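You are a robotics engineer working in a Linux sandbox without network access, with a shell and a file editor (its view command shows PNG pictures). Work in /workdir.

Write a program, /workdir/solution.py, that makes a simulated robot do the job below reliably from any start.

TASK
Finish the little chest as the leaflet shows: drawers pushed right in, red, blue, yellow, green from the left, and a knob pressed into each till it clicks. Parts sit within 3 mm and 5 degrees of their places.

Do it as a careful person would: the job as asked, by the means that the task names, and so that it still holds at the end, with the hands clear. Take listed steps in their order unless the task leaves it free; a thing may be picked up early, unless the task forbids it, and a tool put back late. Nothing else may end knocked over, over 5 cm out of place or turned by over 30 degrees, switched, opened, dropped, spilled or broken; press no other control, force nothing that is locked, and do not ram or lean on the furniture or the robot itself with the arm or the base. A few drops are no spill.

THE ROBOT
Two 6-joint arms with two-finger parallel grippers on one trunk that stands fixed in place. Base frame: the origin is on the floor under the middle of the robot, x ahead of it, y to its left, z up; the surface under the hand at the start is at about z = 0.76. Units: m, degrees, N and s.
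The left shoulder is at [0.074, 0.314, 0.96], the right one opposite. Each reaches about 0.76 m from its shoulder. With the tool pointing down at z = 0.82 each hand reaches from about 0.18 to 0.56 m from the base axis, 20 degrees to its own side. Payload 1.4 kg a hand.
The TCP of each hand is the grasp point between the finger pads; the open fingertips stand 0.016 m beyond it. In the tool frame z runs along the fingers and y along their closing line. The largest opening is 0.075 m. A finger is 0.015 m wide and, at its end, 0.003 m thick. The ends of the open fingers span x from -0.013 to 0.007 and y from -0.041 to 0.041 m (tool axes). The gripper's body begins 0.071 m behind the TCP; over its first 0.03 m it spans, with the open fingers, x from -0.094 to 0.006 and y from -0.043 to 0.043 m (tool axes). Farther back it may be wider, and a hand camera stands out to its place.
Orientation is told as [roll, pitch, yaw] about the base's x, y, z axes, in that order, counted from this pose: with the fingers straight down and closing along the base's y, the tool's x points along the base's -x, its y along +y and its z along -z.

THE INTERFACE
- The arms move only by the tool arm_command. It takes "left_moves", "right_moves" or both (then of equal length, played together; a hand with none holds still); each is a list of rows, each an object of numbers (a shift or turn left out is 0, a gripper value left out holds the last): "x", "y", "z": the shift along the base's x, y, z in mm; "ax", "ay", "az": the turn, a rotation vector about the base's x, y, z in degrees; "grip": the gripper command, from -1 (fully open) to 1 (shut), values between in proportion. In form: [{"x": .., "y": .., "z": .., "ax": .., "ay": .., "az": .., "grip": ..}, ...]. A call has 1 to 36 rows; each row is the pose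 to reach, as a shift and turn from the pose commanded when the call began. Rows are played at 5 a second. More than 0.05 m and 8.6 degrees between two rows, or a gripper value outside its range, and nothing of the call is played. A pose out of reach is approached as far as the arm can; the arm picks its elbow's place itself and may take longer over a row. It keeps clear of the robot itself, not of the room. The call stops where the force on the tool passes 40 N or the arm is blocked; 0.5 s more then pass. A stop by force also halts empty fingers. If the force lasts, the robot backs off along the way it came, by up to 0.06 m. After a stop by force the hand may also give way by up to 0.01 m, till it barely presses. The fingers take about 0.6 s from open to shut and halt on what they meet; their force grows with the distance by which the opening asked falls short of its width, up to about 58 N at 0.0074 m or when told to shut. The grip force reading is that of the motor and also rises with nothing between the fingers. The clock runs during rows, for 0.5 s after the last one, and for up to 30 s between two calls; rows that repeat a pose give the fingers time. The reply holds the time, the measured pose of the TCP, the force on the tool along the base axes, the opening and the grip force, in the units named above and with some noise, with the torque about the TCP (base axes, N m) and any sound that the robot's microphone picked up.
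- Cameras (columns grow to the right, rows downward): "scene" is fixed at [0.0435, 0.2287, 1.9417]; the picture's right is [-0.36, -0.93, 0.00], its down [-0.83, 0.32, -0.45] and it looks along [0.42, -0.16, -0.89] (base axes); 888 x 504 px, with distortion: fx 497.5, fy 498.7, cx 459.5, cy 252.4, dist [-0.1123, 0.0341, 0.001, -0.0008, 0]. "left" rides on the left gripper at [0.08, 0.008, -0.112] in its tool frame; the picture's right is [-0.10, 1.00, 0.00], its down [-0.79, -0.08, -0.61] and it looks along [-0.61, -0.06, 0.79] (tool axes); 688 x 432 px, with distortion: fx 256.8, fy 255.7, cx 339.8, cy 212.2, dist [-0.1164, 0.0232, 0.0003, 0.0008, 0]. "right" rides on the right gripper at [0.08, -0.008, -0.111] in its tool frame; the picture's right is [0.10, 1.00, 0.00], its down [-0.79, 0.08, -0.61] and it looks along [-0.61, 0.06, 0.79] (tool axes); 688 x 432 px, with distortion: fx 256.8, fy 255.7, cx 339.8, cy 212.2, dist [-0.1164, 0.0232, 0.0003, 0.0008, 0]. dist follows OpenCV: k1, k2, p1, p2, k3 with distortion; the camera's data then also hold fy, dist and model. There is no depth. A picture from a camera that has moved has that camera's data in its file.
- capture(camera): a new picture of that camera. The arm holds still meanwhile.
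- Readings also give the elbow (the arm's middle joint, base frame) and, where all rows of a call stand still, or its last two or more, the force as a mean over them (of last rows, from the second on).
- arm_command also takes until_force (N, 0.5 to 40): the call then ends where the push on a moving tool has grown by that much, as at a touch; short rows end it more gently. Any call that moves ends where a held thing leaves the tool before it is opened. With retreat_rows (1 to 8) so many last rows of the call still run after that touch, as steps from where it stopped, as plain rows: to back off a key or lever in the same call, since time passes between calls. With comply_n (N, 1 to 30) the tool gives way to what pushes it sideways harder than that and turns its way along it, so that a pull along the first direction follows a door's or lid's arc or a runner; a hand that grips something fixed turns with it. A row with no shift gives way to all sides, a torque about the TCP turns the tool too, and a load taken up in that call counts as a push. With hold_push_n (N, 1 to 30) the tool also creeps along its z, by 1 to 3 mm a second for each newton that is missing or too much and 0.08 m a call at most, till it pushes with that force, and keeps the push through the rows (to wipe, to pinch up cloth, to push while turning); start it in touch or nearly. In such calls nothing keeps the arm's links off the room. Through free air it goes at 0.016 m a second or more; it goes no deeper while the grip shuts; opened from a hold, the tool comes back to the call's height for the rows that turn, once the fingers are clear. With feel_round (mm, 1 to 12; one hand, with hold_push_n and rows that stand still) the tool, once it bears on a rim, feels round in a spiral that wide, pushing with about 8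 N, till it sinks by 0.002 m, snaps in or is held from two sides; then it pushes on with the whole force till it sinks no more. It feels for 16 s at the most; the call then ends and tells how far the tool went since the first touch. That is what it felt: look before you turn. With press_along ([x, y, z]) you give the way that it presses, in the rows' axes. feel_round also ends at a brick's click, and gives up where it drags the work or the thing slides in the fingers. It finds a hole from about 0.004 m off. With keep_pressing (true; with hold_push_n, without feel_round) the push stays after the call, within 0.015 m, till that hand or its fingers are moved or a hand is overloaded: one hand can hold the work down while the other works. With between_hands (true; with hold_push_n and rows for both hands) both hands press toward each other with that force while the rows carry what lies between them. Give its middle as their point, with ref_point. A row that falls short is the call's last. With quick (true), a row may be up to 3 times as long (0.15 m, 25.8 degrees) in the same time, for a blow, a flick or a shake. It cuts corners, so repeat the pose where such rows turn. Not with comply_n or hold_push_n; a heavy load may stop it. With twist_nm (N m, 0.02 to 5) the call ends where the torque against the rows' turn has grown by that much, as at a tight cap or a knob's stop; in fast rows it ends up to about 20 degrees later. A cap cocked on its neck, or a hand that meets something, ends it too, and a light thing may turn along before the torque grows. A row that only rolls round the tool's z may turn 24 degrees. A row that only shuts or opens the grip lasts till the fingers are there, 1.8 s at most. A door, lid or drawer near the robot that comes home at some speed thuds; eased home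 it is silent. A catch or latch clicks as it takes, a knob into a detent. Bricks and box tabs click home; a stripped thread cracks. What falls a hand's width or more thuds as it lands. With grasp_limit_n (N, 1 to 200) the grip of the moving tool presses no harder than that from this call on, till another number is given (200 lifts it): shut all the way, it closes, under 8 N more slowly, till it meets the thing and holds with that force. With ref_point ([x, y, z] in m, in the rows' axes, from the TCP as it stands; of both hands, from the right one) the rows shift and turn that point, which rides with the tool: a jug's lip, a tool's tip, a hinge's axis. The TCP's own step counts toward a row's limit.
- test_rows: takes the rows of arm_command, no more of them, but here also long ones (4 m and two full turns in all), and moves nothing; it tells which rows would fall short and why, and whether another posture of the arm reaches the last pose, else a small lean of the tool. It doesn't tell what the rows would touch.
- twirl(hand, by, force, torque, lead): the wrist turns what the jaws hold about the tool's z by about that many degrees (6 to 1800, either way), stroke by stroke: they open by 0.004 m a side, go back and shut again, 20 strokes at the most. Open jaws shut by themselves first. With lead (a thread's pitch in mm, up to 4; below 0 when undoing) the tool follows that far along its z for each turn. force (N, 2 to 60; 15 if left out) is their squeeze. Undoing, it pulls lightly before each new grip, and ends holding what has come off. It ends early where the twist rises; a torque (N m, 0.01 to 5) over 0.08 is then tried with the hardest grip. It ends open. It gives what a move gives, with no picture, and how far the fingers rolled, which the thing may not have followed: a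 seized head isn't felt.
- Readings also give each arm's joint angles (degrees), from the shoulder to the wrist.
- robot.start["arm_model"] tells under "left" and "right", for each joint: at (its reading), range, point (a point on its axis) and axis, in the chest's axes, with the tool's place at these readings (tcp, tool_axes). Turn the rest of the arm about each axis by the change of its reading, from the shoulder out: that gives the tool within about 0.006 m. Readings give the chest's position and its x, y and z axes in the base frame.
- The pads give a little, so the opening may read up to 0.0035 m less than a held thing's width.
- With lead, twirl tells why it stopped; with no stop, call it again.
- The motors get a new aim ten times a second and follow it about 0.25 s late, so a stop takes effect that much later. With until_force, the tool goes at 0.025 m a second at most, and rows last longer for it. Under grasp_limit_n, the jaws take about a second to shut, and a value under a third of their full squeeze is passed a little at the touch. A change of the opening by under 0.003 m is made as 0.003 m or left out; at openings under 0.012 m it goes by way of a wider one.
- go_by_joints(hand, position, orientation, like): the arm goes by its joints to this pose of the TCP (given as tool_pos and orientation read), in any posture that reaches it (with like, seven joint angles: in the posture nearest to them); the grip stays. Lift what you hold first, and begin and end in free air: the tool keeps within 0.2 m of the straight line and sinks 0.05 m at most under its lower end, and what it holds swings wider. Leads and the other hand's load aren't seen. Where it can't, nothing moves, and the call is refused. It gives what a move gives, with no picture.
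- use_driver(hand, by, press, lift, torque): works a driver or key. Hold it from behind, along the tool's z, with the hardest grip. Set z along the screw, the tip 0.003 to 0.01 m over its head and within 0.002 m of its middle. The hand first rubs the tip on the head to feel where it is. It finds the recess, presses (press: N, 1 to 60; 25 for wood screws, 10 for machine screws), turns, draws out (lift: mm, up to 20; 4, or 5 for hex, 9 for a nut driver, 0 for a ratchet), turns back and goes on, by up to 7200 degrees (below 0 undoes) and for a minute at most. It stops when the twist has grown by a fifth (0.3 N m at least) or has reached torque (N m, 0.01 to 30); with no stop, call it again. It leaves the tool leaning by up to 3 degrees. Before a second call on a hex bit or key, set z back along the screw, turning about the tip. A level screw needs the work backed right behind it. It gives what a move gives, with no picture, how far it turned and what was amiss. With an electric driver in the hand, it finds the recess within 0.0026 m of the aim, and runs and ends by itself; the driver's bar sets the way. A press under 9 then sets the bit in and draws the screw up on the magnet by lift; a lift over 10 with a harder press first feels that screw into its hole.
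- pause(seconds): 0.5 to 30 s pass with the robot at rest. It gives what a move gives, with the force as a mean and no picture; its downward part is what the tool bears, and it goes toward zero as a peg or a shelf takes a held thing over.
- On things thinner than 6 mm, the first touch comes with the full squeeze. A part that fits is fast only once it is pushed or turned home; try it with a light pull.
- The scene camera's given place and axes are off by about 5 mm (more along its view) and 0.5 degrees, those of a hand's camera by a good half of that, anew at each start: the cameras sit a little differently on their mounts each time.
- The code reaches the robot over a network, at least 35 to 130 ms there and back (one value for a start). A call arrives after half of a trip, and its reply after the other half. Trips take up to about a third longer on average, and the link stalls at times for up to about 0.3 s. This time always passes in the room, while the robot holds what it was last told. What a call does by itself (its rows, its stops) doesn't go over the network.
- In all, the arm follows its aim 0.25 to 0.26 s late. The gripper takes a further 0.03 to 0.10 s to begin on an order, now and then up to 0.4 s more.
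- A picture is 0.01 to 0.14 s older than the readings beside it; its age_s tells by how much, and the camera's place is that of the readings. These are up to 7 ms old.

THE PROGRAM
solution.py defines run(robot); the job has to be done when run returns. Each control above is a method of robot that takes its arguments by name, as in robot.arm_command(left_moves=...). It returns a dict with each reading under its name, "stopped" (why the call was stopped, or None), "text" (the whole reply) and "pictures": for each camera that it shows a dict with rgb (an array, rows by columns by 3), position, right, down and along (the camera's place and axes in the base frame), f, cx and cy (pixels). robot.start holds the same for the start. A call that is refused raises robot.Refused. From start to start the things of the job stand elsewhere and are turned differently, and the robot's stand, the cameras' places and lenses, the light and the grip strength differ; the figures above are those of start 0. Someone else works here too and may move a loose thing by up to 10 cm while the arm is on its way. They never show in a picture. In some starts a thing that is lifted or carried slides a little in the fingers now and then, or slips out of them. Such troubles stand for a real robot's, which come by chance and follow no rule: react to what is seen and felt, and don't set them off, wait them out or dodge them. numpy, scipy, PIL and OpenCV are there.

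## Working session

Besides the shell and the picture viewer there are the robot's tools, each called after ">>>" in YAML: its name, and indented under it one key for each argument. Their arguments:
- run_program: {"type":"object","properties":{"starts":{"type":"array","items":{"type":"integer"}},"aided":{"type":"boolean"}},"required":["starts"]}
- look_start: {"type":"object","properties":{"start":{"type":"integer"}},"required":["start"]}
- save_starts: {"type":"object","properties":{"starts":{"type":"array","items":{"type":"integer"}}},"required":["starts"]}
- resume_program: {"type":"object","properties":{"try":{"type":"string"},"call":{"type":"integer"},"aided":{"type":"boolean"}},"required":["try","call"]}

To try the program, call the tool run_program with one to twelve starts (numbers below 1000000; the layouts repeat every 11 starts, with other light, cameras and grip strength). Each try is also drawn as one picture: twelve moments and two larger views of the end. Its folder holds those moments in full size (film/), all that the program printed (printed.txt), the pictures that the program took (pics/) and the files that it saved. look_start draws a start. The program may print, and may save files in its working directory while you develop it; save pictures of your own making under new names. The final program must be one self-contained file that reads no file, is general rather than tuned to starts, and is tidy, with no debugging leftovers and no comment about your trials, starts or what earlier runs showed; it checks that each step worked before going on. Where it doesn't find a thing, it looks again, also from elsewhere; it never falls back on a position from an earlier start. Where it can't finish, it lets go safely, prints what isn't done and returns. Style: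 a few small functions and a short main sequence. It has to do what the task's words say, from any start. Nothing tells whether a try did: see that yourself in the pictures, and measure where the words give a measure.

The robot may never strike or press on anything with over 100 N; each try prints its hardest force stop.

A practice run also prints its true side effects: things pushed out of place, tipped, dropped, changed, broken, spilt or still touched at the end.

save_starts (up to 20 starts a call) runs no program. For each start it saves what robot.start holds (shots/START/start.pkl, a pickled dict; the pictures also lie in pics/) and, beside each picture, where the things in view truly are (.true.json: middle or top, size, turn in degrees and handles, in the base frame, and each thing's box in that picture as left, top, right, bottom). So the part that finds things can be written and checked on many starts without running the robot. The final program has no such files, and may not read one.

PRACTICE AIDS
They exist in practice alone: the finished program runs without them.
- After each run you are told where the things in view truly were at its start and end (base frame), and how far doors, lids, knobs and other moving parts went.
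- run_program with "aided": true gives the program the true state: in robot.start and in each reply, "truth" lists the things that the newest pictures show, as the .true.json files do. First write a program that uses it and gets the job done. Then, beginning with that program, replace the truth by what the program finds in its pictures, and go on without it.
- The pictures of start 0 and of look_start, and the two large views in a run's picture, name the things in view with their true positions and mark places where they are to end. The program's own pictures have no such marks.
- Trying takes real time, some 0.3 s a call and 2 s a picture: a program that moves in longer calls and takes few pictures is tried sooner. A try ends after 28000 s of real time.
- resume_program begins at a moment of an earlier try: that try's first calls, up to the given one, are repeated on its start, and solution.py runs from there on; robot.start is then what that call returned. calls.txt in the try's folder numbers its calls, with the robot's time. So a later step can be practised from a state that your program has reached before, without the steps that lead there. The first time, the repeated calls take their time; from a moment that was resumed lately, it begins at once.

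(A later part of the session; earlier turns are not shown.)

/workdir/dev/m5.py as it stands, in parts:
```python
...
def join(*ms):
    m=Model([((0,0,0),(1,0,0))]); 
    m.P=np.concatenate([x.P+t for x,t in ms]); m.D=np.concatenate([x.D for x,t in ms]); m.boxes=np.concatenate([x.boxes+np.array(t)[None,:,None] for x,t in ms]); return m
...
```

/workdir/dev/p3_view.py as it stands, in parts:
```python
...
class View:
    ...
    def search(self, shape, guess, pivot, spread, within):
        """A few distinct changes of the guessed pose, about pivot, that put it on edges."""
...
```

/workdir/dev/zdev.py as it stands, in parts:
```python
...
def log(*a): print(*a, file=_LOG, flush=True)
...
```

```bash
cd /workdir; cat > dev/kl.py <<'EOF'
import sys,re,glob
for R in sys.argv[1:]:
    R=sorted(glob.glob('/workdir/runs/%s*'%R))[-1]; print('==',R); out=''
    L=open(R+'/log.txt').read().split('\n'); last=''; held=''; view=''
    for l in L:
        num=lambda s:' '.join(re.findall(r'-?\d+\.?\d*',s))
        if ' view' in l: view=re.search(r'view(\d+)',l).group(1)
        m=re.search(r' w(\d+\.\d)',l)
        if m: w=m.group(1)
        if l.startswith('< take_knob'): print('\ntake v'+view,l[12:],'w',w); n=0
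        elif l.startswith('tip miss'): last=num(l[l.index('['):]).split()[:3]; n+=1
        elif '= see_held_knob' in l: held=num(l[l.index('['):]).split()[:3]
        elif l.startswith('depth'): print('   v%s n%d miss %s held %s w%s -> %.1f'%(view,n,','.join(last),','.join(held),w,float(l[6:]))); n=0
        elif l.startswith('< press'): print('  ',l)
EOF
python dev/kl.py 011_start0 011_start3; python dev/kl.py 011_start1 | head -22; python dev/kl.py 011_start5 | head -24
```

```text
== /workdir/runs/011_start0

take v39 [  -3.1   -0.0   10.9 |  1.8 -128.7  -1.3] w 18.4
   v44 n5 miss 3.2,-0.2,-0.2 held -3.2,0.0,10.9 w18.4 -> 8.9
   < press True

take v50 [  -4.5    0.0    9.1 |  1.5 -121.2  -0.8] w 18.6
   v56 n6 miss 2.5,-1.5,-1.3 held -4.2,0.0,9.2 w18.6 -> 3.5
   v60 n4 miss 4.6,-0.4,0.5 held -4.2,0.0,9.2 w18.6 -> 3.0
   v66 n6 miss 3.9,-1.,0.7 held -4.1,0.0,9.2 w18.6 -> 5.9
   < press True

take v70 [  -3.6   -0.0    9.8 | -2.9 -126.7   1.9] w 18.4
   v74 n4 miss 3.2,-0.3,0.4 held -3.7,-0.1,9.6 w18.4 -> 7.6
   < press True

take v79 [  -3.4    0.0   11.4 | -3.3 -129.3   1.9] w 18.4
   v85 n6 miss 2.3,-0.,-1.8 held -3.2,-0.0,11.6 w18.4 -> 5.6
   < press True
== /workdir/runs/011_start3

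take v38 [  -2.7    0.0    9.9 |  0.5 -126.3  -0.1] w 18.3
   v43 n5 miss 3.7,0.1,0.1 held -2.9,0.1,9.8 w18.3 -> 7.0
   < press True

take v49 [  -2.0    0.1    9.8 | -0.3 -124.8   0.4] w 18.3
   v55 n6 miss 3.2,0.2,-1.7 held -2.1,0.1,9.6 w18.3 -> 3.5
   v58 n3 miss 3.4,-0.2,-0.8 held -1.9,0.1,9.7 w18.3 -> 2.5
   v64 n6 miss 4.5,-0.3,-0.4 held -1.9,0.1,9.6 w18.3 -> 3.1
   v70 n6 miss 2.2,0.1,-2.4 held -2.1,0.1,9.6 w18.3 -> 4.4
   < press False

take v78 [  -2.9   -0.1   10.5 |  3.4 -129.3  -1.8] w 18.5
   v84 n6 miss 4.,-1.3,0.3 held -3.0,-0.1,10.6 w18.3 -> 2.2
   v86 n2 miss 3.7,-0.4,-0.4 held -3.0,-0.1,10.7 w18.3 -> 1.8
   v89 n3 miss 3.4,-0.5,0.7 held -2.7,-0.1,10.8 w18.3 -> 2.3
   v92 n3 miss 2.5,0.3,0.6 held -2.8,-0.1,10.8 w18.3 -> 2.7
   v96 n4 miss 3.4,-0.8,0.3 held -2.9,-0.1,10.8 w18.3 -> 1.9
   v100 n4 miss 2.2,-0.6,0.1 held -2.9,-0.0,10.7 w18.3 -> 3.0
   v105 n5 miss 2.7,0.7,0.5 held -2.8,-0.1,10.8 w18.3 -> 7.3
   < press True

take v113 [  -6.7   -0.0   10.2 |  3.1 -126.5  -1.7] w 18.3
   v116 n3 miss 2.1,0.,-0.1 held -6.9,-0.1,9.9 w18.3 -> 8.5
   < press True
== /workdir/runs/011_start1

take v74 [  -6.6    0.0   10.1 |  2.6 -129.8  -1.4] w 18.3
   v80 n6 miss 4.1,-1.,3.4 held -6.5,0.1,10.2 w18.3 -> 8.2
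   < press True

take v88 [  -2.8    0.1    9.9 |  0.2 -129.7  -0.1] w 18.3
   v91 n3 miss 2.,0.6,0.2 held -2.7,0.1,10.0 w18.3 -> 4.5
   < press True

take v95 [  -1.7   -0.0   10.2 |  3.1 -127.7  -1.1] w 18.3
   v101 n6 miss 3.8,0.2,0.8 held -1.5,-0.0,10.3 w18.3 -> 2.7
   v107 n6 miss 2.5,-0.4,-1.5 held -1.5,-0.0,10.2 w18.3 -> 2.6
   v110 n3 miss 3.1,0.6,-0.1 held -1.5,-0.0,10.2 w18.3 -> 3.5
   v113 n3 miss 4.1,0.,-0.1 held -1.5,-0.1,10.3 w18.3 -> 3.3
   v119 n6 miss 2.1,0.3,-2. held -1.5,-0.0,10.2 w18.3 -> 3.7
   v124 n5 miss 3.4,0.6,-0.4 held -1.5,-0.1,10.3 w18.3 -> 3.6
   v128 n4 miss 2.4,-0.,0. held -1.5,-0.1,10.3 w18.3 -> 3.5
   v132 n4 miss 2.2,0.1,-0.5 held -1.6,-0.0,10.2 w18.3 -> 2.7
   v134 n2 miss 3.7,0.7,0.4 held -1.5,-0.0,10.3 w18.3 -> 3.4
   v140 n6 miss 4.1,1.4,2.5 held -1.5,-0.0,10.4 w18.3 -> 3.9
   v146 n6 miss 2.2,-0.9,-2. held -1.6,-0.1,10.3 w18.3 -> 3.1
== /workdir/runs/011_start5

take v99 [  -2.9    0.0   10.4 | -2.8 -128.5   1.7] w 18.3
   v103 n4 miss 2.3,0.2,-0.3 held -3.0,0.1,10.3 w18.3 -> 4.0
   < press False

take v107 [  -2.0    0.0    9.8 | -2.0 -128.0   0.8] w 18.3
   v113 n6 miss 3.9,-0.4,0.1 held -2.0,0.1,9.7 w18.3 -> 3.0
   v119 n6 miss 2.7,1.3,-2.8 held -2.0,0.1,9.7 w18.3 -> 3.6
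   v125 n6 miss 2.8,-0.9,-1.3 held -2.0,0.1,9.8 w18.3 -> 4.5
   < press False

take v133 [  -5.2   -0.1   10.1 |  0.1 -128.6  -0.1] w 18.3
   v138 n5 miss 1.8,-0.5,0.4 held -5.2,-0.1,9.9 w18.3 -> 1.8
   v141 n3 miss 3.,-0.3,-0.5 held -5.3,-0.1,9.9 w18.3 -> 3.3
   v147 n6 miss 3.4,0.5,0.7 held -5.3,-0.1,10.0 w18.3 -> 4.1
   < press True

take v155 [  -4.6   -0.1   10.1 | -0.3 -126.8   0.2] w 18.6
   v158 n3 miss 3.,-0.3,0.1 held -4.6,-0.1,10.0 w18.6 -> 2.0
   v164 n6 miss 2.6,0.1,-0.4 held -4.6,-0.1,10.0 w18.6 -> 2.3
   v167 n3 miss 2.3,-0.3,-0.4 held -4.7,-0.1,10.0 w18.5 -> 2.0
   v171 n4 miss 2.,-0.1,0.8 held -4.7,-0.1,10.0 w18.5 -> 2.1
   v177 n6 miss 4.3,-0.8,1.9 held -4.6,-0.1,10.0 w18.5 -> 2.1
```

```bash
cd /workdir; ls; ls dev; cat dev/mk.sh; cat dev/p1_base.py dev/p2_shapes.py dev/p3_view.py
```

```text
dev
pics
runs
shots
solution.py
start0
v
L.py
e1.py
e2.py
e3.py
e4.py
kin.py
kl.py
lib0.py
m1.py
m2.py
m3.py
m4.py
m5.py
m6.py
m7.py
m8.py
m9.py
mk.sh
p1_base.py
p2_shapes.py
p3_view.py
p4_arm.py
p5_find.py
p6_task.py
poses3.pkl
poses3b.pkl
scene_eyes.pkl
t1.py
t2.py
t3.py
t4.py
t5.py
t6.py
view.py
vis0.py
vis1.py
x1.py
zdev.py
#!/bin/bash
cd /workdir/dev
if [ "$1" = final ]; then cat p[1-9]_*.py > ../solution.py; else cat p[1-9]_*.py $@ zdev.py > ../solution.py; fi
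python -m py_compile ../solution.py && rm -rf ../__pycache__; wc -l ../solution.py
"""Finish the bead chest: four drawers into their bays, then a knob into each.

Lengths are in mm and angles in degrees; poses are 4 x 4 matrices. Unless told
otherwise they are in the chest's frame: its origin lies on the work board under
the middle of the chest's front, x points into the chest, y to the left, z up.
"""
from functools import cached_property
from itertools import product
from operator import itemgetter

import cv2
import numpy as np
from numpy.linalg import inv, norm
from scipy.spatial.transform import Rotation


class Trouble(Exception):
    """A step could not be done."""


# ------------------------------------------------------------------ geometry

def pose(at=(0, 0, 0), turn=(0, 0, 0)):
    """The pose at a place, turned by a rotation vector."""
    T = np.eye(4)
    T[:3, :3] = Rotation.from_rotvec(turn, degrees=True).as_matrix()
    T[:3, 3] = at
    return T


def turn_of(T):
    return Rotation.from_matrix(T[:3, :3]).as_rotvec(degrees=True)


def yaw_of(T):
    return np.degrees(np.arctan2(T[1, 0], T[0, 0]))


def apply(T, points):
    return np.asarray(points, float) @ T[:3, :3].T + T[:3, 3]


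def gap(A, B):
    """The shift and turn (six numbers, outer axes) that lead from pose A to B."""
    return np.r_[B[:3, 3] - A[:3, 3], turn_of(B @ inv(A))]


def moved(T, by):
    """Pose T after a shift and turn as gap gives them."""
    by = np.r_[by, 0, 0, 0][:6]
    return pose(T[:3, 3] + by[:3], by[3:]) @ pose(turn=turn_of(T))


def changed(points, pivot, changes):
    """Points after each of many shifts and turns that are told in the frame pivot."""
    turns = Rotation.from_rotvec(changes[:, 3:], degrees=True).as_matrix()
    return apply(pivot, apply(inv(pivot), points) @ turns.transpose(0, 2, 1) + changes[:, None, :3])


def tool(at, tilt, yaw=0):
    """A tool pose whose fingers lean forward by tilt from straight down."""
    return pose(at, (0, 0, yaw)) @ pose(turn=(0, 180 - tilt, 0))



# -------------------------------------------------------------------- shapes

COLOURS = ("red", "blue", "yellow", "green")
BAY_Y = dict(zip(COLOURS, (91.8, 30.6, -30.6, -91.8)))
BAY_Z = 39.3                  # height of a drawer's knob hole when it is in its bay
HOLDER_Y = (275, 210, -210, -275)
BOARD_HEIGHT = 800.0          # of the board's top, in the base frame
KNOB_LENGTH = 23.0            # from the middle of a knob's head to the tip of its peg


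class Shape:
    """A thing's edges, cut into short pieces, and the boxes that it fills."""

    def __init__(self, lines, boxes=(), piece=8, solid=None):
        self.solid = solid
        cuts = [(a, b, max(1, round(norm(b - a) / piece))) for a, b in np.array(lines, float)]
        self.points = np.array([a + (b - a) * (i + 0.5) / n for a, b, n in cuts for i in range(n)])
        self.halves = np.array([(b - a) * 0.4 / n for a, b, n in cuts for _ in range(n)])
        self.boxes = np.array(boxes, float).reshape(-1, 3, 2) + (0.3, -0.3)

    def seen_from(self, eye):
        """The middles and half lengths of the pieces that no box hides."""
        rays = (self.points - eye)[:, None, :, None] + 1e-9
        crossings = (self.boxes - eye[:, None]) / rays
        enters, leaves = crossings.min(3).max(2), crossings.max(3).min(2)
        free = ~((enters < leaves) & (enters < 1) & (leaves > 0)).any(1)
        return self.points[free], self.halves[free]


class Turned:
    """A convex thing turned about its x axis; its only edge is its outline."""

    def __init__(self, profile):
        angles = np.radians(np.arange(0, 360, 5))
        self.solid = np.array([(x, r * np.cos(a), r * np.sin(a)) for x, r in profile for a in angles])

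    def seen_from(self, eye):
        along = -eye / norm(eye)
        across = np.linalg.svd(along[None])[2][1:]
        angles = np.radians(np.arange(0, 360, 10))
        outward = np.c_[np.cos(angles), np.sin(angles)] @ across
        rays = self.solid - eye
        farthest = (outward @ (rays / (rays @ along)[:, None]).T).argmax(1)
        return self.solid[farthest], 0.6 * np.cross(outward, along)


def loop(*corners):
    return list(zip(corners, corners[1:] + corners[:1]))


def frame(x, ys, zs):
    """The edges of an upright rectangle that faces the robot, the one at zs[0] last."""
    return loop((x, ys[0], zs[0]), (x, ys[0], zs[1]), (x, ys[1], zs[1]), (x, ys[1], zs[0]))


def lid(xs, ys, z):
    """The edges of a level rectangle."""
    return loop((xs[0], ys[0], z), (xs[1], ys[0], z), (xs[1], ys[1], z), (xs[0], ys[1], z))


def corners(*spans):
    return np.array(list(product(*spans)), float)


def jig_shape():
    """The chest on its work board, with the plates that hold the knobs."""
    deep, wide, high = (0, 72.6), (-125.4, 125.4), (12.2, 66.9)
    lines = lid(deep, wide, high[1]) + frame(0, wide, high[::-1])[:3]
    lines += lid((-93.9, 81.6), (-330, 330), -0.2) + [((-93.9, -330, -10.8), (-93.9, 330, -10.8))]
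    boxes = [(deep, wide, high), ((73, 80), wide, (0, 50))]
    for y in BAY_Y.values():
        lines += frame(0, (y - 27.55, y + 27.55), (18.7, 61.6))
    for side in (1, -1):
        lines += frame(0, (side * 105.5, side * 125.4), (12.2, 0))[:3]
    for y in HOLDER_Y:
        plate = (y - 16, y + 16)
        lines += frame(65.2, plate, (0, 43.6))[:3] + frame(75.2, plate, (0, 43.6))[:3]
        boxes += [((65.2, 75.2), plate, (0, 43.6)), ((44, 60), (y - 11, y + 11), (20, 43))]
    return Shape(lines, boxes)


def front_lines():
    """The outline of a drawer's front and of its knob hole, whose mouth is the origin."""
    hole = [(0, 3.35 * np.cos(a), 3.35 * np.sin(a)) for a in np.arange(12) * np.pi / 6]
    return frame(0, (-27, 27), (-21, 21)) + loop(*hole)


def drawer_shape():
    lines = front_lines() + lid((8, 62), (-23.9, 23.9), 21)
    lines += [((0, y, z), (62, y, z)) for y in (-27, 27) for z in (-21, 21)]
    boxes = [((0, 8), (-27, 27), (-21, 21)), ((0, 62), (-27, 27), (-21, -18)),
             ((0, 62), (23.9, 27), (-21, 21)), ((0, 62), (-27, -23.9), (-21, 21))]
    return Shape(lines, boxes, 6, corners((0, 66), (-27, 27), (-21, 21)))


def fingers_shape():
    """The outline of the open fingers, in the tool's frame."""
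    lines = np.array([((7, 41, 13), (7, 45.25, -11)), ((7, 47, -15), (7, 58.3, -42)),
                      ((4, 37.7, 16), (-8, 38.2, 16)), ((-13, 38.7, 13), (-50, 42.3, -17)),
                      ((7, 38.6, 16.2), (7, 39.9, 16.2))])
    return Shape(np.r_[lines, lines * (1, -1, 1)], piece=5)


def gripper_solids(opening):
    """Convex solids that enclose the gripper, in the tool's frame."""
    finger = np.array([(7, 0, 16), (-13, 0, 16), (7, 4, 16), (-13, 4, 16), (7, 0, -56),
                       (7, 28, -56), (-70, 0, -40), (-70, 28, -56)]) + (0, opening / 2, 0)
    return [finger, finger * (1, -1, 1), corners((7, -90), (-60, 60), (-56, -75)),
            corners((7, -90), (-45, 45), (-70, -130))]


JIG, DRAWER, FINGERS = jig_shape(), drawer_shape(), fingers_shape()
FRONT = Shape(front_lines(), piece=6, solid=corners((0,), (-27, 27), (-21, 21)))
KNOB = Turned([(-7.2, 5.5), (-6.4, 7.6), (-5, 9.2), (-3, 10), (4, 10), (6, 9), (7.2, 7)])


# -------------------------------------------------------------------- seeing

def camera_pose(picture):
    """Where the robot says that a picture was taken from, in the base frame."""
    axes = np.column_stack([picture[axis] for axis in ("right", "down", "along")])
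    return pose(np.array(picture["position"]) * 1000, turn_of(axes))


class View:
    """A picture taken from the pose eye, in which known shapes can be located."""

    def __init__(self, picture, eye):
        self.eye, self.rgb = eye, np.ascontiguousarray(picture["rgb"])
        self.focal = np.array([picture["f"], picture["fy"]])
        self.centre = np.array([picture["cx"], picture["cy"]])
        self.distortion = np.array(picture["dist"], float)
        self.smooth = cv2.GaussianBlur(np.log(self.rgb.astype(np.float32) + 30), (0, 0), 0.7)
        self.size = np.array(self.rgb.shape[1::-1])
        self.hidden = np.zeros(self.rgb.shape[:2], bool)

    @cached_property
    def hsv(self):
        image = cv2.GaussianBlur(self.rgb, (0, 0), 0.7).astype(np.float32) / 255
        return cv2.cvtColor(image, cv2.COLOR_RGB2HSV).transpose(2, 0, 1)

    def project(self, points):
        """The pixels at which points appear."""
        points = apply(inv(self.eye), points)
        x, y = np.moveaxis(points[..., :2] / np.maximum(points[..., 2:], 1), -1, 0)
        k1, k2, p1, p2, k3 = self.distortion
        r2 = np.minimum(x * x + y * y, 9)
        gain = 1 + r2 * (k1 + r2 * (k2 + r2 * k3)) + 2 * (p1 * y + p2 * x)
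        return np.stack([x * gain + p2 * r2, y * gain + p1 * r2], -1) * self.focal + self.centre

    def on_level(self, pixels, z):
        """The points at height z that appear at these pixels."""
        flat = (np.array(pixels, float).reshape(-1, 1, 2) - self.centre) / self.focal
        flat = cv2.undistortPointsIter(flat, np.eye(3), self.distortion, None, None, (3, 50, 1e-9))
        rays = np.c_[flat[:, 0], np.ones(len(flat))] @ self.eye[:3, :3].T
        return self.eye[:3, 3] + rays * (z - self.eye[2, 3]) / np.minimum(rays[:, 2:], -1e-3)

    def outline(self, solid, grow=0):
        """The pixels that a convex solid covers."""
        dense = np.concatenate([solid * a + end * (1 - a) for end in solid[:8] for a in (0.25, 0.5, 1)])
        dense = dense[apply(inv(self.eye), dense)[:, 2] > 10]
        mask = np.zeros(self.hidden.shape, np.uint8)
        if len(dense):
            cv2.fillConvexPoly(mask, cv2.convexHull(self.project(dense).round().astype(np.int32)), 1)
        return cv2.dilate(mask, np.ones((2 * grow + 1,) * 2, np.uint8)) > 0

    def pieces(self, shape, T, hidden):
        """The pieces of a shape's edges that can be seen when it has pose T."""
        points, halves = shape.seen_from((inv(T) @ self.eye)[:3, 3])
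        pixels = self.project(apply(T, points)).round().astype(int)
        inside = ((pixels > 5) & (pixels < self.size - 6)).all(1)
        inside &= apply(inv(self.eye) @ T, points)[:, 2] > 20
        inside[inside] = ~hidden[pixels[inside, 1], pixels[inside, 0]]
        return points[inside], halves[inside]

    def nearest_edges(self, points, halves, reach, within):
        """For each piece, the picture's edge within reach pixels: place, normal and weight."""
        middles = self.project(points)
        along = (self.project(points + halves) - self.project(points - halves)) / 2
        normals = along[:, ::-1] * (-1, 1) / (norm(along, axis=1, keepdims=True) + 1e-9)
        steps = np.arange(-reach - 1, reach + 1.1, 0.5)
        grid = (middles[:, None, None] + along[:, None, None] * np.linspace(-1, 1, 5)[:, None, None]
                + normals[:, None, None] * steps[:, None]).astype(np.float32)
        strips = cv2.remap(self.smooth, grid.reshape(len(points), -1, 2), None, cv2.INTER_CUBIC,
                           borderMode=cv2.BORDER_REPLICATE).reshape(len(points), 5, -1, 3).mean(1)
        rise = norm(strips[:, 2:] - strips[:, :-2], axis=2)
        left, here, right, steps = rise[:, :-2], rise[:, 1:-1], rise[:, 2:], steps[2:-2]
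        merit = ((here >= left) & (here > right)) * np.sqrt(here) * np.exp(-(steps / reach) ** 2 * 1.4)
        u, v = np.moveaxis(np.clip(grid[:, 2, 2:-2].round().astype(int), 0, self.size - 1), -1, 0)
        merit *= within[v, u]
        best = np.arange(len(points)), merit.argmax(1)
        left, here, right = left[best], here[best], right[best]
        offsets = steps[best[1]] + (left - right) / np.minimum(left - 2 * here + right, -1e-9) / 4
        weights = np.clip((here - 0.025) / 0.08, 0, 1) * (merit[best] > 0)
        return middles + normals * (offsets * (weights > 0))[:, None], normals, weights

    @cached_property
    def edge_maps(self):
        """For four blurs, coarse to fine, how strong the edges of eight directions are."""
        image = cv2.GaussianBlur(self.smooth, (0, 0), 0.8)
        dx, dy = (cv2.Sobel(image, cv2.CV_32F, *order) / 8 for order in ((1, 0), (0, 1)))
        xx, xy, yy = (dx * dx).sum(2), (dx * dy).sum(2), (dy * dy).sum(2)
        maps = np.sqrt(np.abs([xx * c * c + 2 * xy * c * s + yy * s * s for c, s in
                               [(np.cos(a), np.sin(a)) for a in np.arange(8) * np.pi / 8]]))
        maps = np.maximum(maps - np.roll(maps, 4, 0), 0).astype(np.float32)
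        maps /= maps + 0.05
        return [np.stack([cv2.GaussianBlur(m, (0, 0), blur) - 0.7 * cv2.blur(m, (wide, wide))
                          for m in maps]) for blur, wide in ((5, 61), (3, 41), (2, 31), (1.2, 25))]

    def search(self, shape, guess, pivot, spread, within):
        """A few distinct changes of the guessed pose, about pivot, that put it on edges."""
        random = np.random.default_rng(0)
        points, halves = self.pieces(shape, guess, np.zeros_like(self.hidden))
        if not len(points):
            return []
        chosen = random.permutation(len(points))[:160]
        points, halves = apply(guess, points[chosen]), halves[chosen] @ guess[:3, :3].T
        along = self.project(points + halves) - self.project(points - halves)
        direction = np.round(np.arctan2(along[:, 0], -along[:, 1]) / np.pi * 8).astype(int) % 8
        changes = random.normal(size=(3000, 6)) * spread
        for maps, scatter in zip(self.edge_maps, (0, 0.3, 0.15, 0.08)):
            if scatter:
                changes = changes[:100].repeat(20, 0) + random.normal(size=(2000, 6)) * spread * scatter
            pixels = self.project(changed(points, pivot, changes)).round().astype(int)
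            u, v = np.moveaxis(np.clip(pixels, 0, self.size - 1), -1, 0)
            changes = changes[np.argsort(-(maps[direction, v, u] * within[v, u]).mean(1))]
        distinct = []
        for change in changes[:200]:
            if all(norm((change - other) / spread) > 0.6 for other in distinct):
                distinct.append(change)
        return distinct[:4]

    def fit(self, shape, guess, pivot, spread, within, change):
        """Draw a shape onto the nearest edges; gives the share that lies on them, and its pose."""
        for reach in (5, 3, 2, 2):
            T = pivot @ pose(change[:3], change[3:]) @ inv(pivot) @ guess
            points, halves = self.pieces(shape, T, self.hidden)
            if len(points) < 8:
                return 0, T
            edges, normals, weights = self.nearest_edges(apply(T, points), halves @ T[:3, :3].T, reach, within)
            trials = change + np.r_[np.zeros((1, 6)), np.eye(6) * 0.01]
            misses = ((self.project(changed(apply(guess, points), pivot, trials)) - edges) * normals).sum(2)
            miss, slopes = misses[0], (misses[1:] - misses[0]) / 0.01
            for _ in range(4):
                weighted = slopes * weights / (1 + (miss / (0.3 * reach)) ** 2) ** 2
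                step = np.linalg.solve(weighted @ slopes.T + np.diag(spread ** -2),
                                       weighted @ miss + change / spread ** 2)
                change, miss = change - step, miss - step @ slopes
        quality = np.mean(weights * np.exp(-miss ** 2 / 1.3)) - 0.004 * norm(change / spread) ** 2
        return quality, pivot @ pose(change[:3], change[3:]) @ inv(pivot) @ guess

    def overlap(self, solid, paint):
        """Near 1 where a paint fills a solid's outline and ends there."""
        body, near, far = (self.outline(solid, grow) & ~self.hidden for grow in (0, 2, 5))
        fill, spill = (paint[part].sum() / (part.sum() + 1) for part in (body, far & ~near))
        return min(1, fill / 0.6) * (1 - spill)

    def locate(self, shape, guess, spread, pivot, paint=None):
        """The best fit of a shape; spread tells how far it may be shifted and turned about pivot."""
        within = ~self.hidden
        if paint is not None:
            within &= cv2.dilate(paint.astype(np.uint8), np.ones((5, 5), np.uint8)) > 0
        task = shape, guess, pivot, np.array(spread, float), within
        fits = [self.fit(*task, start) for start in [np.zeros(6)] + self.search(*task)]
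        if paint is not None:
            fits = [(quality * self.overlap(apply(T, shape.solid), paint), T) for quality, T in fits]
        return max(fits, key=itemgetter(0))
```

```bash
cd /workdir; cat dev/p4_arm.py dev/p5_find.py
```

```text
# ---------------------------------------------------------------------- arms

FRICTION_LAG = np.array([0.28, 0.64, 0.50, 0.39, 0.46, 0.37])   # by how much each joint trails


class Joints:
    """The kinematics of one arm, in the base frame."""

    def __init__(self, start, side):
        model = start["arm_model"][side]
        used = [i for i, axis in enumerate(model["axis"]) if norm(axis) > 0.5]
        trunk = np.array(start["chest position"]) * 1000
        self.rest = np.array(model["at"])[used]
        self.low, self.high = np.array(model["range"])[used].T
        self.points = np.array(model["point"])[used] * 1000 + trunk
        self.axes = np.array([model["axis"][i] / norm(model["axis"][i]) for i in used])
        self.tip = pose(np.array(model["tcp"]) * 1000 + trunk,
                        turn_of(np.array(model["tool_axes"]).T))

    def forward(self, angles):
        """The tool's pose, and its motion per degree of each joint."""
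        turns = Rotation.from_rotvec(self.axes * (angles - self.rest)[:, None], degrees=True)
        R, shift, points, axes = np.eye(3), np.zeros(3), [], []
        for point, axis, turn in zip(self.points, self.axes, turns.as_matrix()):
            points.append(R @ point + shift)
            axes.append(R @ axis)
            R, shift = R @ turn, shift + R @ (point - turn @ point)
        T = np.vstack([np.c_[R, shift], [0, 0, 0, 1]]) @ self.tip
        return T, np.c_[np.radians(np.cross(axes, T[:3, 3] - points)), axes].T

    def inverse(self, target, angles=None):
        """Joint angles for a pose, and by how many mm they fall short of it."""
        angles = self.rest if angles is None else angles
        weight = np.array([1, 1, 1, 4, 4, 4])
        for _ in range(40):
            T, jacobian = self.forward(angles)
            miss, J = gap(T, target) * weight, jacobian * weight[:, None]
            if norm(miss) < 0.01:
                break
            step = np.linalg.solve(J.T @ J + 0.02 * np.eye(6), J.T @ miss)
            angles = np.clip(angles + step / max(1, abs(step).max() / 15), self.low, self.high)
        return angles, norm(miss)


class Arm:
    """One arm. Its readings are off, so each look at the chest tells anew by how much."""

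    def __init__(self, robot, side):
        self.robot, self.side, self.sign = robot, side, 1 if side == "left" else -1
        self.joints = Joints(robot.start, side)
        self.angles, self.lag, self.clicks = self.joints.rest, np.zeros(6), 0
        self.chest, self.offset, self.angles_seen = np.eye(4), np.zeros(6), None
        self.note(robot.start)
        picture = robot.start["pictures"][side]
        self.told_mount = inv(self.reading) @ camera_pose(picture)
        quality, T = View(picture, self.told_mount).locate(FINGERS, pose(), [3] * 3 + [0.06] * 3, pose())
        self.mount = inv(T) @ self.told_mount if quality > 0.3 else self.told_mount

    @property
    def pose(self):
        return moved(inv(self.chest) @ self.reading, self.offset)

    def note(self, reply):
        turn = Rotation.from_euler("xyz", reply[self.side + "_orientation"], degrees=True)
        at = np.array(reply[self.side + "_tool_pos"]) * 1000
        self.reading = pose(at, turn.as_rotvec(degrees=True)) @ tool((0, 0, 0), 0)
        self.angles = self.joints.inverse(self.reading, self.angles)[0]
        self.opening = reply[self.side + "_grip_width"] * 1000

    def angles_for(self, target, near):
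        return self.joints.inverse(self.chest @ moved(target, -self.offset), near)

    def ease(self, *targets):
        """How far the elbow stays bent at the worst of some poses; 0 if one is out of reach."""
        found = [self.angles_for(target, self.joints.rest) for target in targets]
        return min(angles[2] if short < 0.5 else 0 for angles, short in found)

    def play(self, rows, **options):
        reply = self.robot.arm_command(**{self.side + "_moves": rows}, **options)
        self.note(reply)
        self.clicks += "snap" in reply["text"]
        return reply

    def grip(self, opening):
        self.play([{"grip": 1 - opening / 37.5}] * 2)

    def follow(self, path, opening=None, touching=False, **options):
        """Play a path of poses; each joint is led by as much as friction holds it back."""
        before = last = angles = self.angles
        aim = self.joints.forward(before + self.lag)[0]
        lead, rows = np.zeros(6), []
        for target in path:
            angles = self.angles_for(target, angles)[0]
            going = abs(angles - last) > 0.06
            share = np.minimum(1, 0.65 + 0.2 * abs(angles - before))
            lead = np.where(going, FRICTION_LAG * share * np.sign(angles - last), lead)
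            last = np.where(going, angles, last)
            shift = gap(aim, self.joints.forward(angles + lead)[0])
            rows.append(dict(zip(("x", "y", "z", "ax", "ay", "az"), shift.round(3).tolist())))
            if opening is not None:
                rows[-1]["grip"] = 1 - opening / 37.5
        reply = self.play(rows, **options)
        self.lag = angles + lead - self.angles
        if reply["stopped"]:
            self.lag = np.zeros(6)
        elif not touching:
            slid = (self.angles - before) * lead > 0.15 * FRICTION_LAG
            self.lag = np.where(slid, lead, np.clip(self.lag, -FRICTION_LAG, FRICTION_LAG))
        return reply

    def go(self, *targets, step=22, **options):
        """Move in straight lines through some poses; tells whether nothing stopped the arm."""
        path = [self.pose]
        for target in targets:
            start, way = path[-1], gap(path[-1], target)
            if norm(way) < 1 and target is not targets[-1]:
                continue
            count = max(3, int(max(norm(way[:3]) / step, norm(way[3:]) / 4)) + 2)
            path += [moved(start, way * np.sin(np.pi / 2 * i / count) ** 2) for i in range(1, count + 1)]
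        calls = np.array_split(path[1:], (len(path) + 34) // 36)
        return not any(self.follow(part, **options)["stopped"] for part in calls)

    def travel(self, *targets, opening=75):
        """Go to some poses by a way that passes over the things on the board."""
        ends = [moved(T, (0, 0, max(0, 85 - T[2, 3]))) for T in (self.pose, targets[0])]
        if not self.go(*ends, *targets, opening=opening):
            raise Trouble("the %s arm was stopped on its way" % self.side)

    def park(self):
        rest = tool((-90, 450 * self.sign, 140), 20)
        if norm(gap(self.pose, rest)[:3]) > 40:
            self.travel(rest)

    def look(self, load=None):
        """Take a picture and learn from it where the tool is; load is a solid in its frame."""
        picture = self.robot.capture(camera=self.side)["pictures"][self.side]
        self.reading = camera_pose(picture) @ inv(self.told_mount)
        view = View(picture, self.pose @ self.mount)
        gripper = np.any([view.outline(apply(self.pose, part), 3) for part in gripper_solids(self.opening)], 0)
        view.hidden = gripper if load is None else gripper | view.outline(apply(self.pose, load), 4)
        way = 150 if self.angles_seen is None else min(60, norm(self.angles - self.angles_seen))
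        fits = [(0.35, None)]
        for doubt in (way, 200):
            spread = [2 + 0.07 * doubt] * 3 + [0.5 + 0.02 * doubt] * 3
            fits.append(view.locate(JIG, pose(), spread, pose(self.pose[:3, 3])))
            if fits[-1][0] > 0.65:
                break
        view.quality, T = max(fits, key=itemgetter(0))
        if T is None:
            raise Trouble("the %s hand has lost sight of the chest" % self.side)
        view.eye, view.hidden, self.angles_seen = inv(T) @ view.eye, gripper, self.angles
        self.offset = gap(inv(self.chest) @ self.reading, view.eye @ inv(self.mount))
        return view


# ------------------------------------------------------------ finding things

# For each paint: its hue, how far that may be off, and its least saturation.
PAINTS = {"red": (3, 14, 0.4), "blue": (215, 22, 0.25), "yellow": (48, 10, 0.52), "green": (138, 28, 0.3)}


def find_chest(picture):
    """The chest's pose in the base frame, or None."""
    view = View(picture, camera_pose(picture))
    guesses = [pose((x, y, BOARD_HEIGHT)) for x in (430, 510) for y in range(-160, 161, 80)]
    quality, T = max((view.locate(JIG, guess, (25, 25, 4, 0.5, 0.5, 5), guess) for guess in guesses),
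                     key=itemgetter(0))
    return pose(T[:3, 3], (0, 0, yaw_of(T))) if quality > 0.4 else None


def bay(colour, x=0.6):
    """A drawer's pose in its bay when its front is at x."""
    return pose((x, BAY_Y[colour], BAY_Z))


def painted(view, colour):
    hue, leeway, least = PAINTS[colour]
    hues, saturation, value = view.hsv
    return (abs((hues - hue + 180) % 360 - 180) < leeway) & (saturation > least) & (value > 0.06)


def fit_drawer(view, colour, guess, spread, pivot=None):
    """How well a drawer of this colour fits near a guessed pose, and its pose."""
    pivot = guess @ pose((33, 0, 0)) if pivot is None else pivot
    return view.locate(DRAWER, guess, spread, pivot, painted(view, colour))


def fit_front(view, colour):
    """How well a drawer's front fits its closed place, and its pose."""
    quality, T = view.locate(FRONT, bay(colour), (3, 0.6, 0.4, 0.2, 0.2, 0.2), bay(colour), painted(view, colour))
    return quality, T


def fit_knob(view, guess, spread, pivot=None):
    return view.locate(KNOB, guess, spread, guess if pivot is None else pivot)


def blobs(mask, most):
    """The middles of the largest patches of a mask."""
    mask = cv2.morphologyEx(mask.astype(np.uint8), cv2.MORPH_OPEN, np.ones((3, 3), np.uint8))
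    _, _, stats, middles = cv2.connectedComponentsWithStats(mask)
    return middles[1:][np.argsort(-stats[1:, cv2.CC_STAT_AREA])[:most]]


def find_drawer(view, colour):
    """The pose of a drawer, in its bay or loose, or None."""
    fits = [(0.4, None), fit_front(view, colour),
            fit_drawer(view, colour, bay(colour, -35), (15, 0.7, 1, 0.5, 1.5, 0.7))]
    for middle in blobs(painted(view, colour) & ~view.hidden, 3):
        x, y, _ = view.on_level(middle, 25)[0]
        if -150 < x < 110 and abs(y) < 380:
            for yaw in (0, 40, -40):
                guess = pose((x, y, 21), (0, 0, yaw)) @ pose((-33, 0, 0))
                fits.append(fit_drawer(view, colour, guess, (10, 10, 1, 0.5, 0.5, 12)))
    return max(fits, key=itemgetter(0))[1]
```

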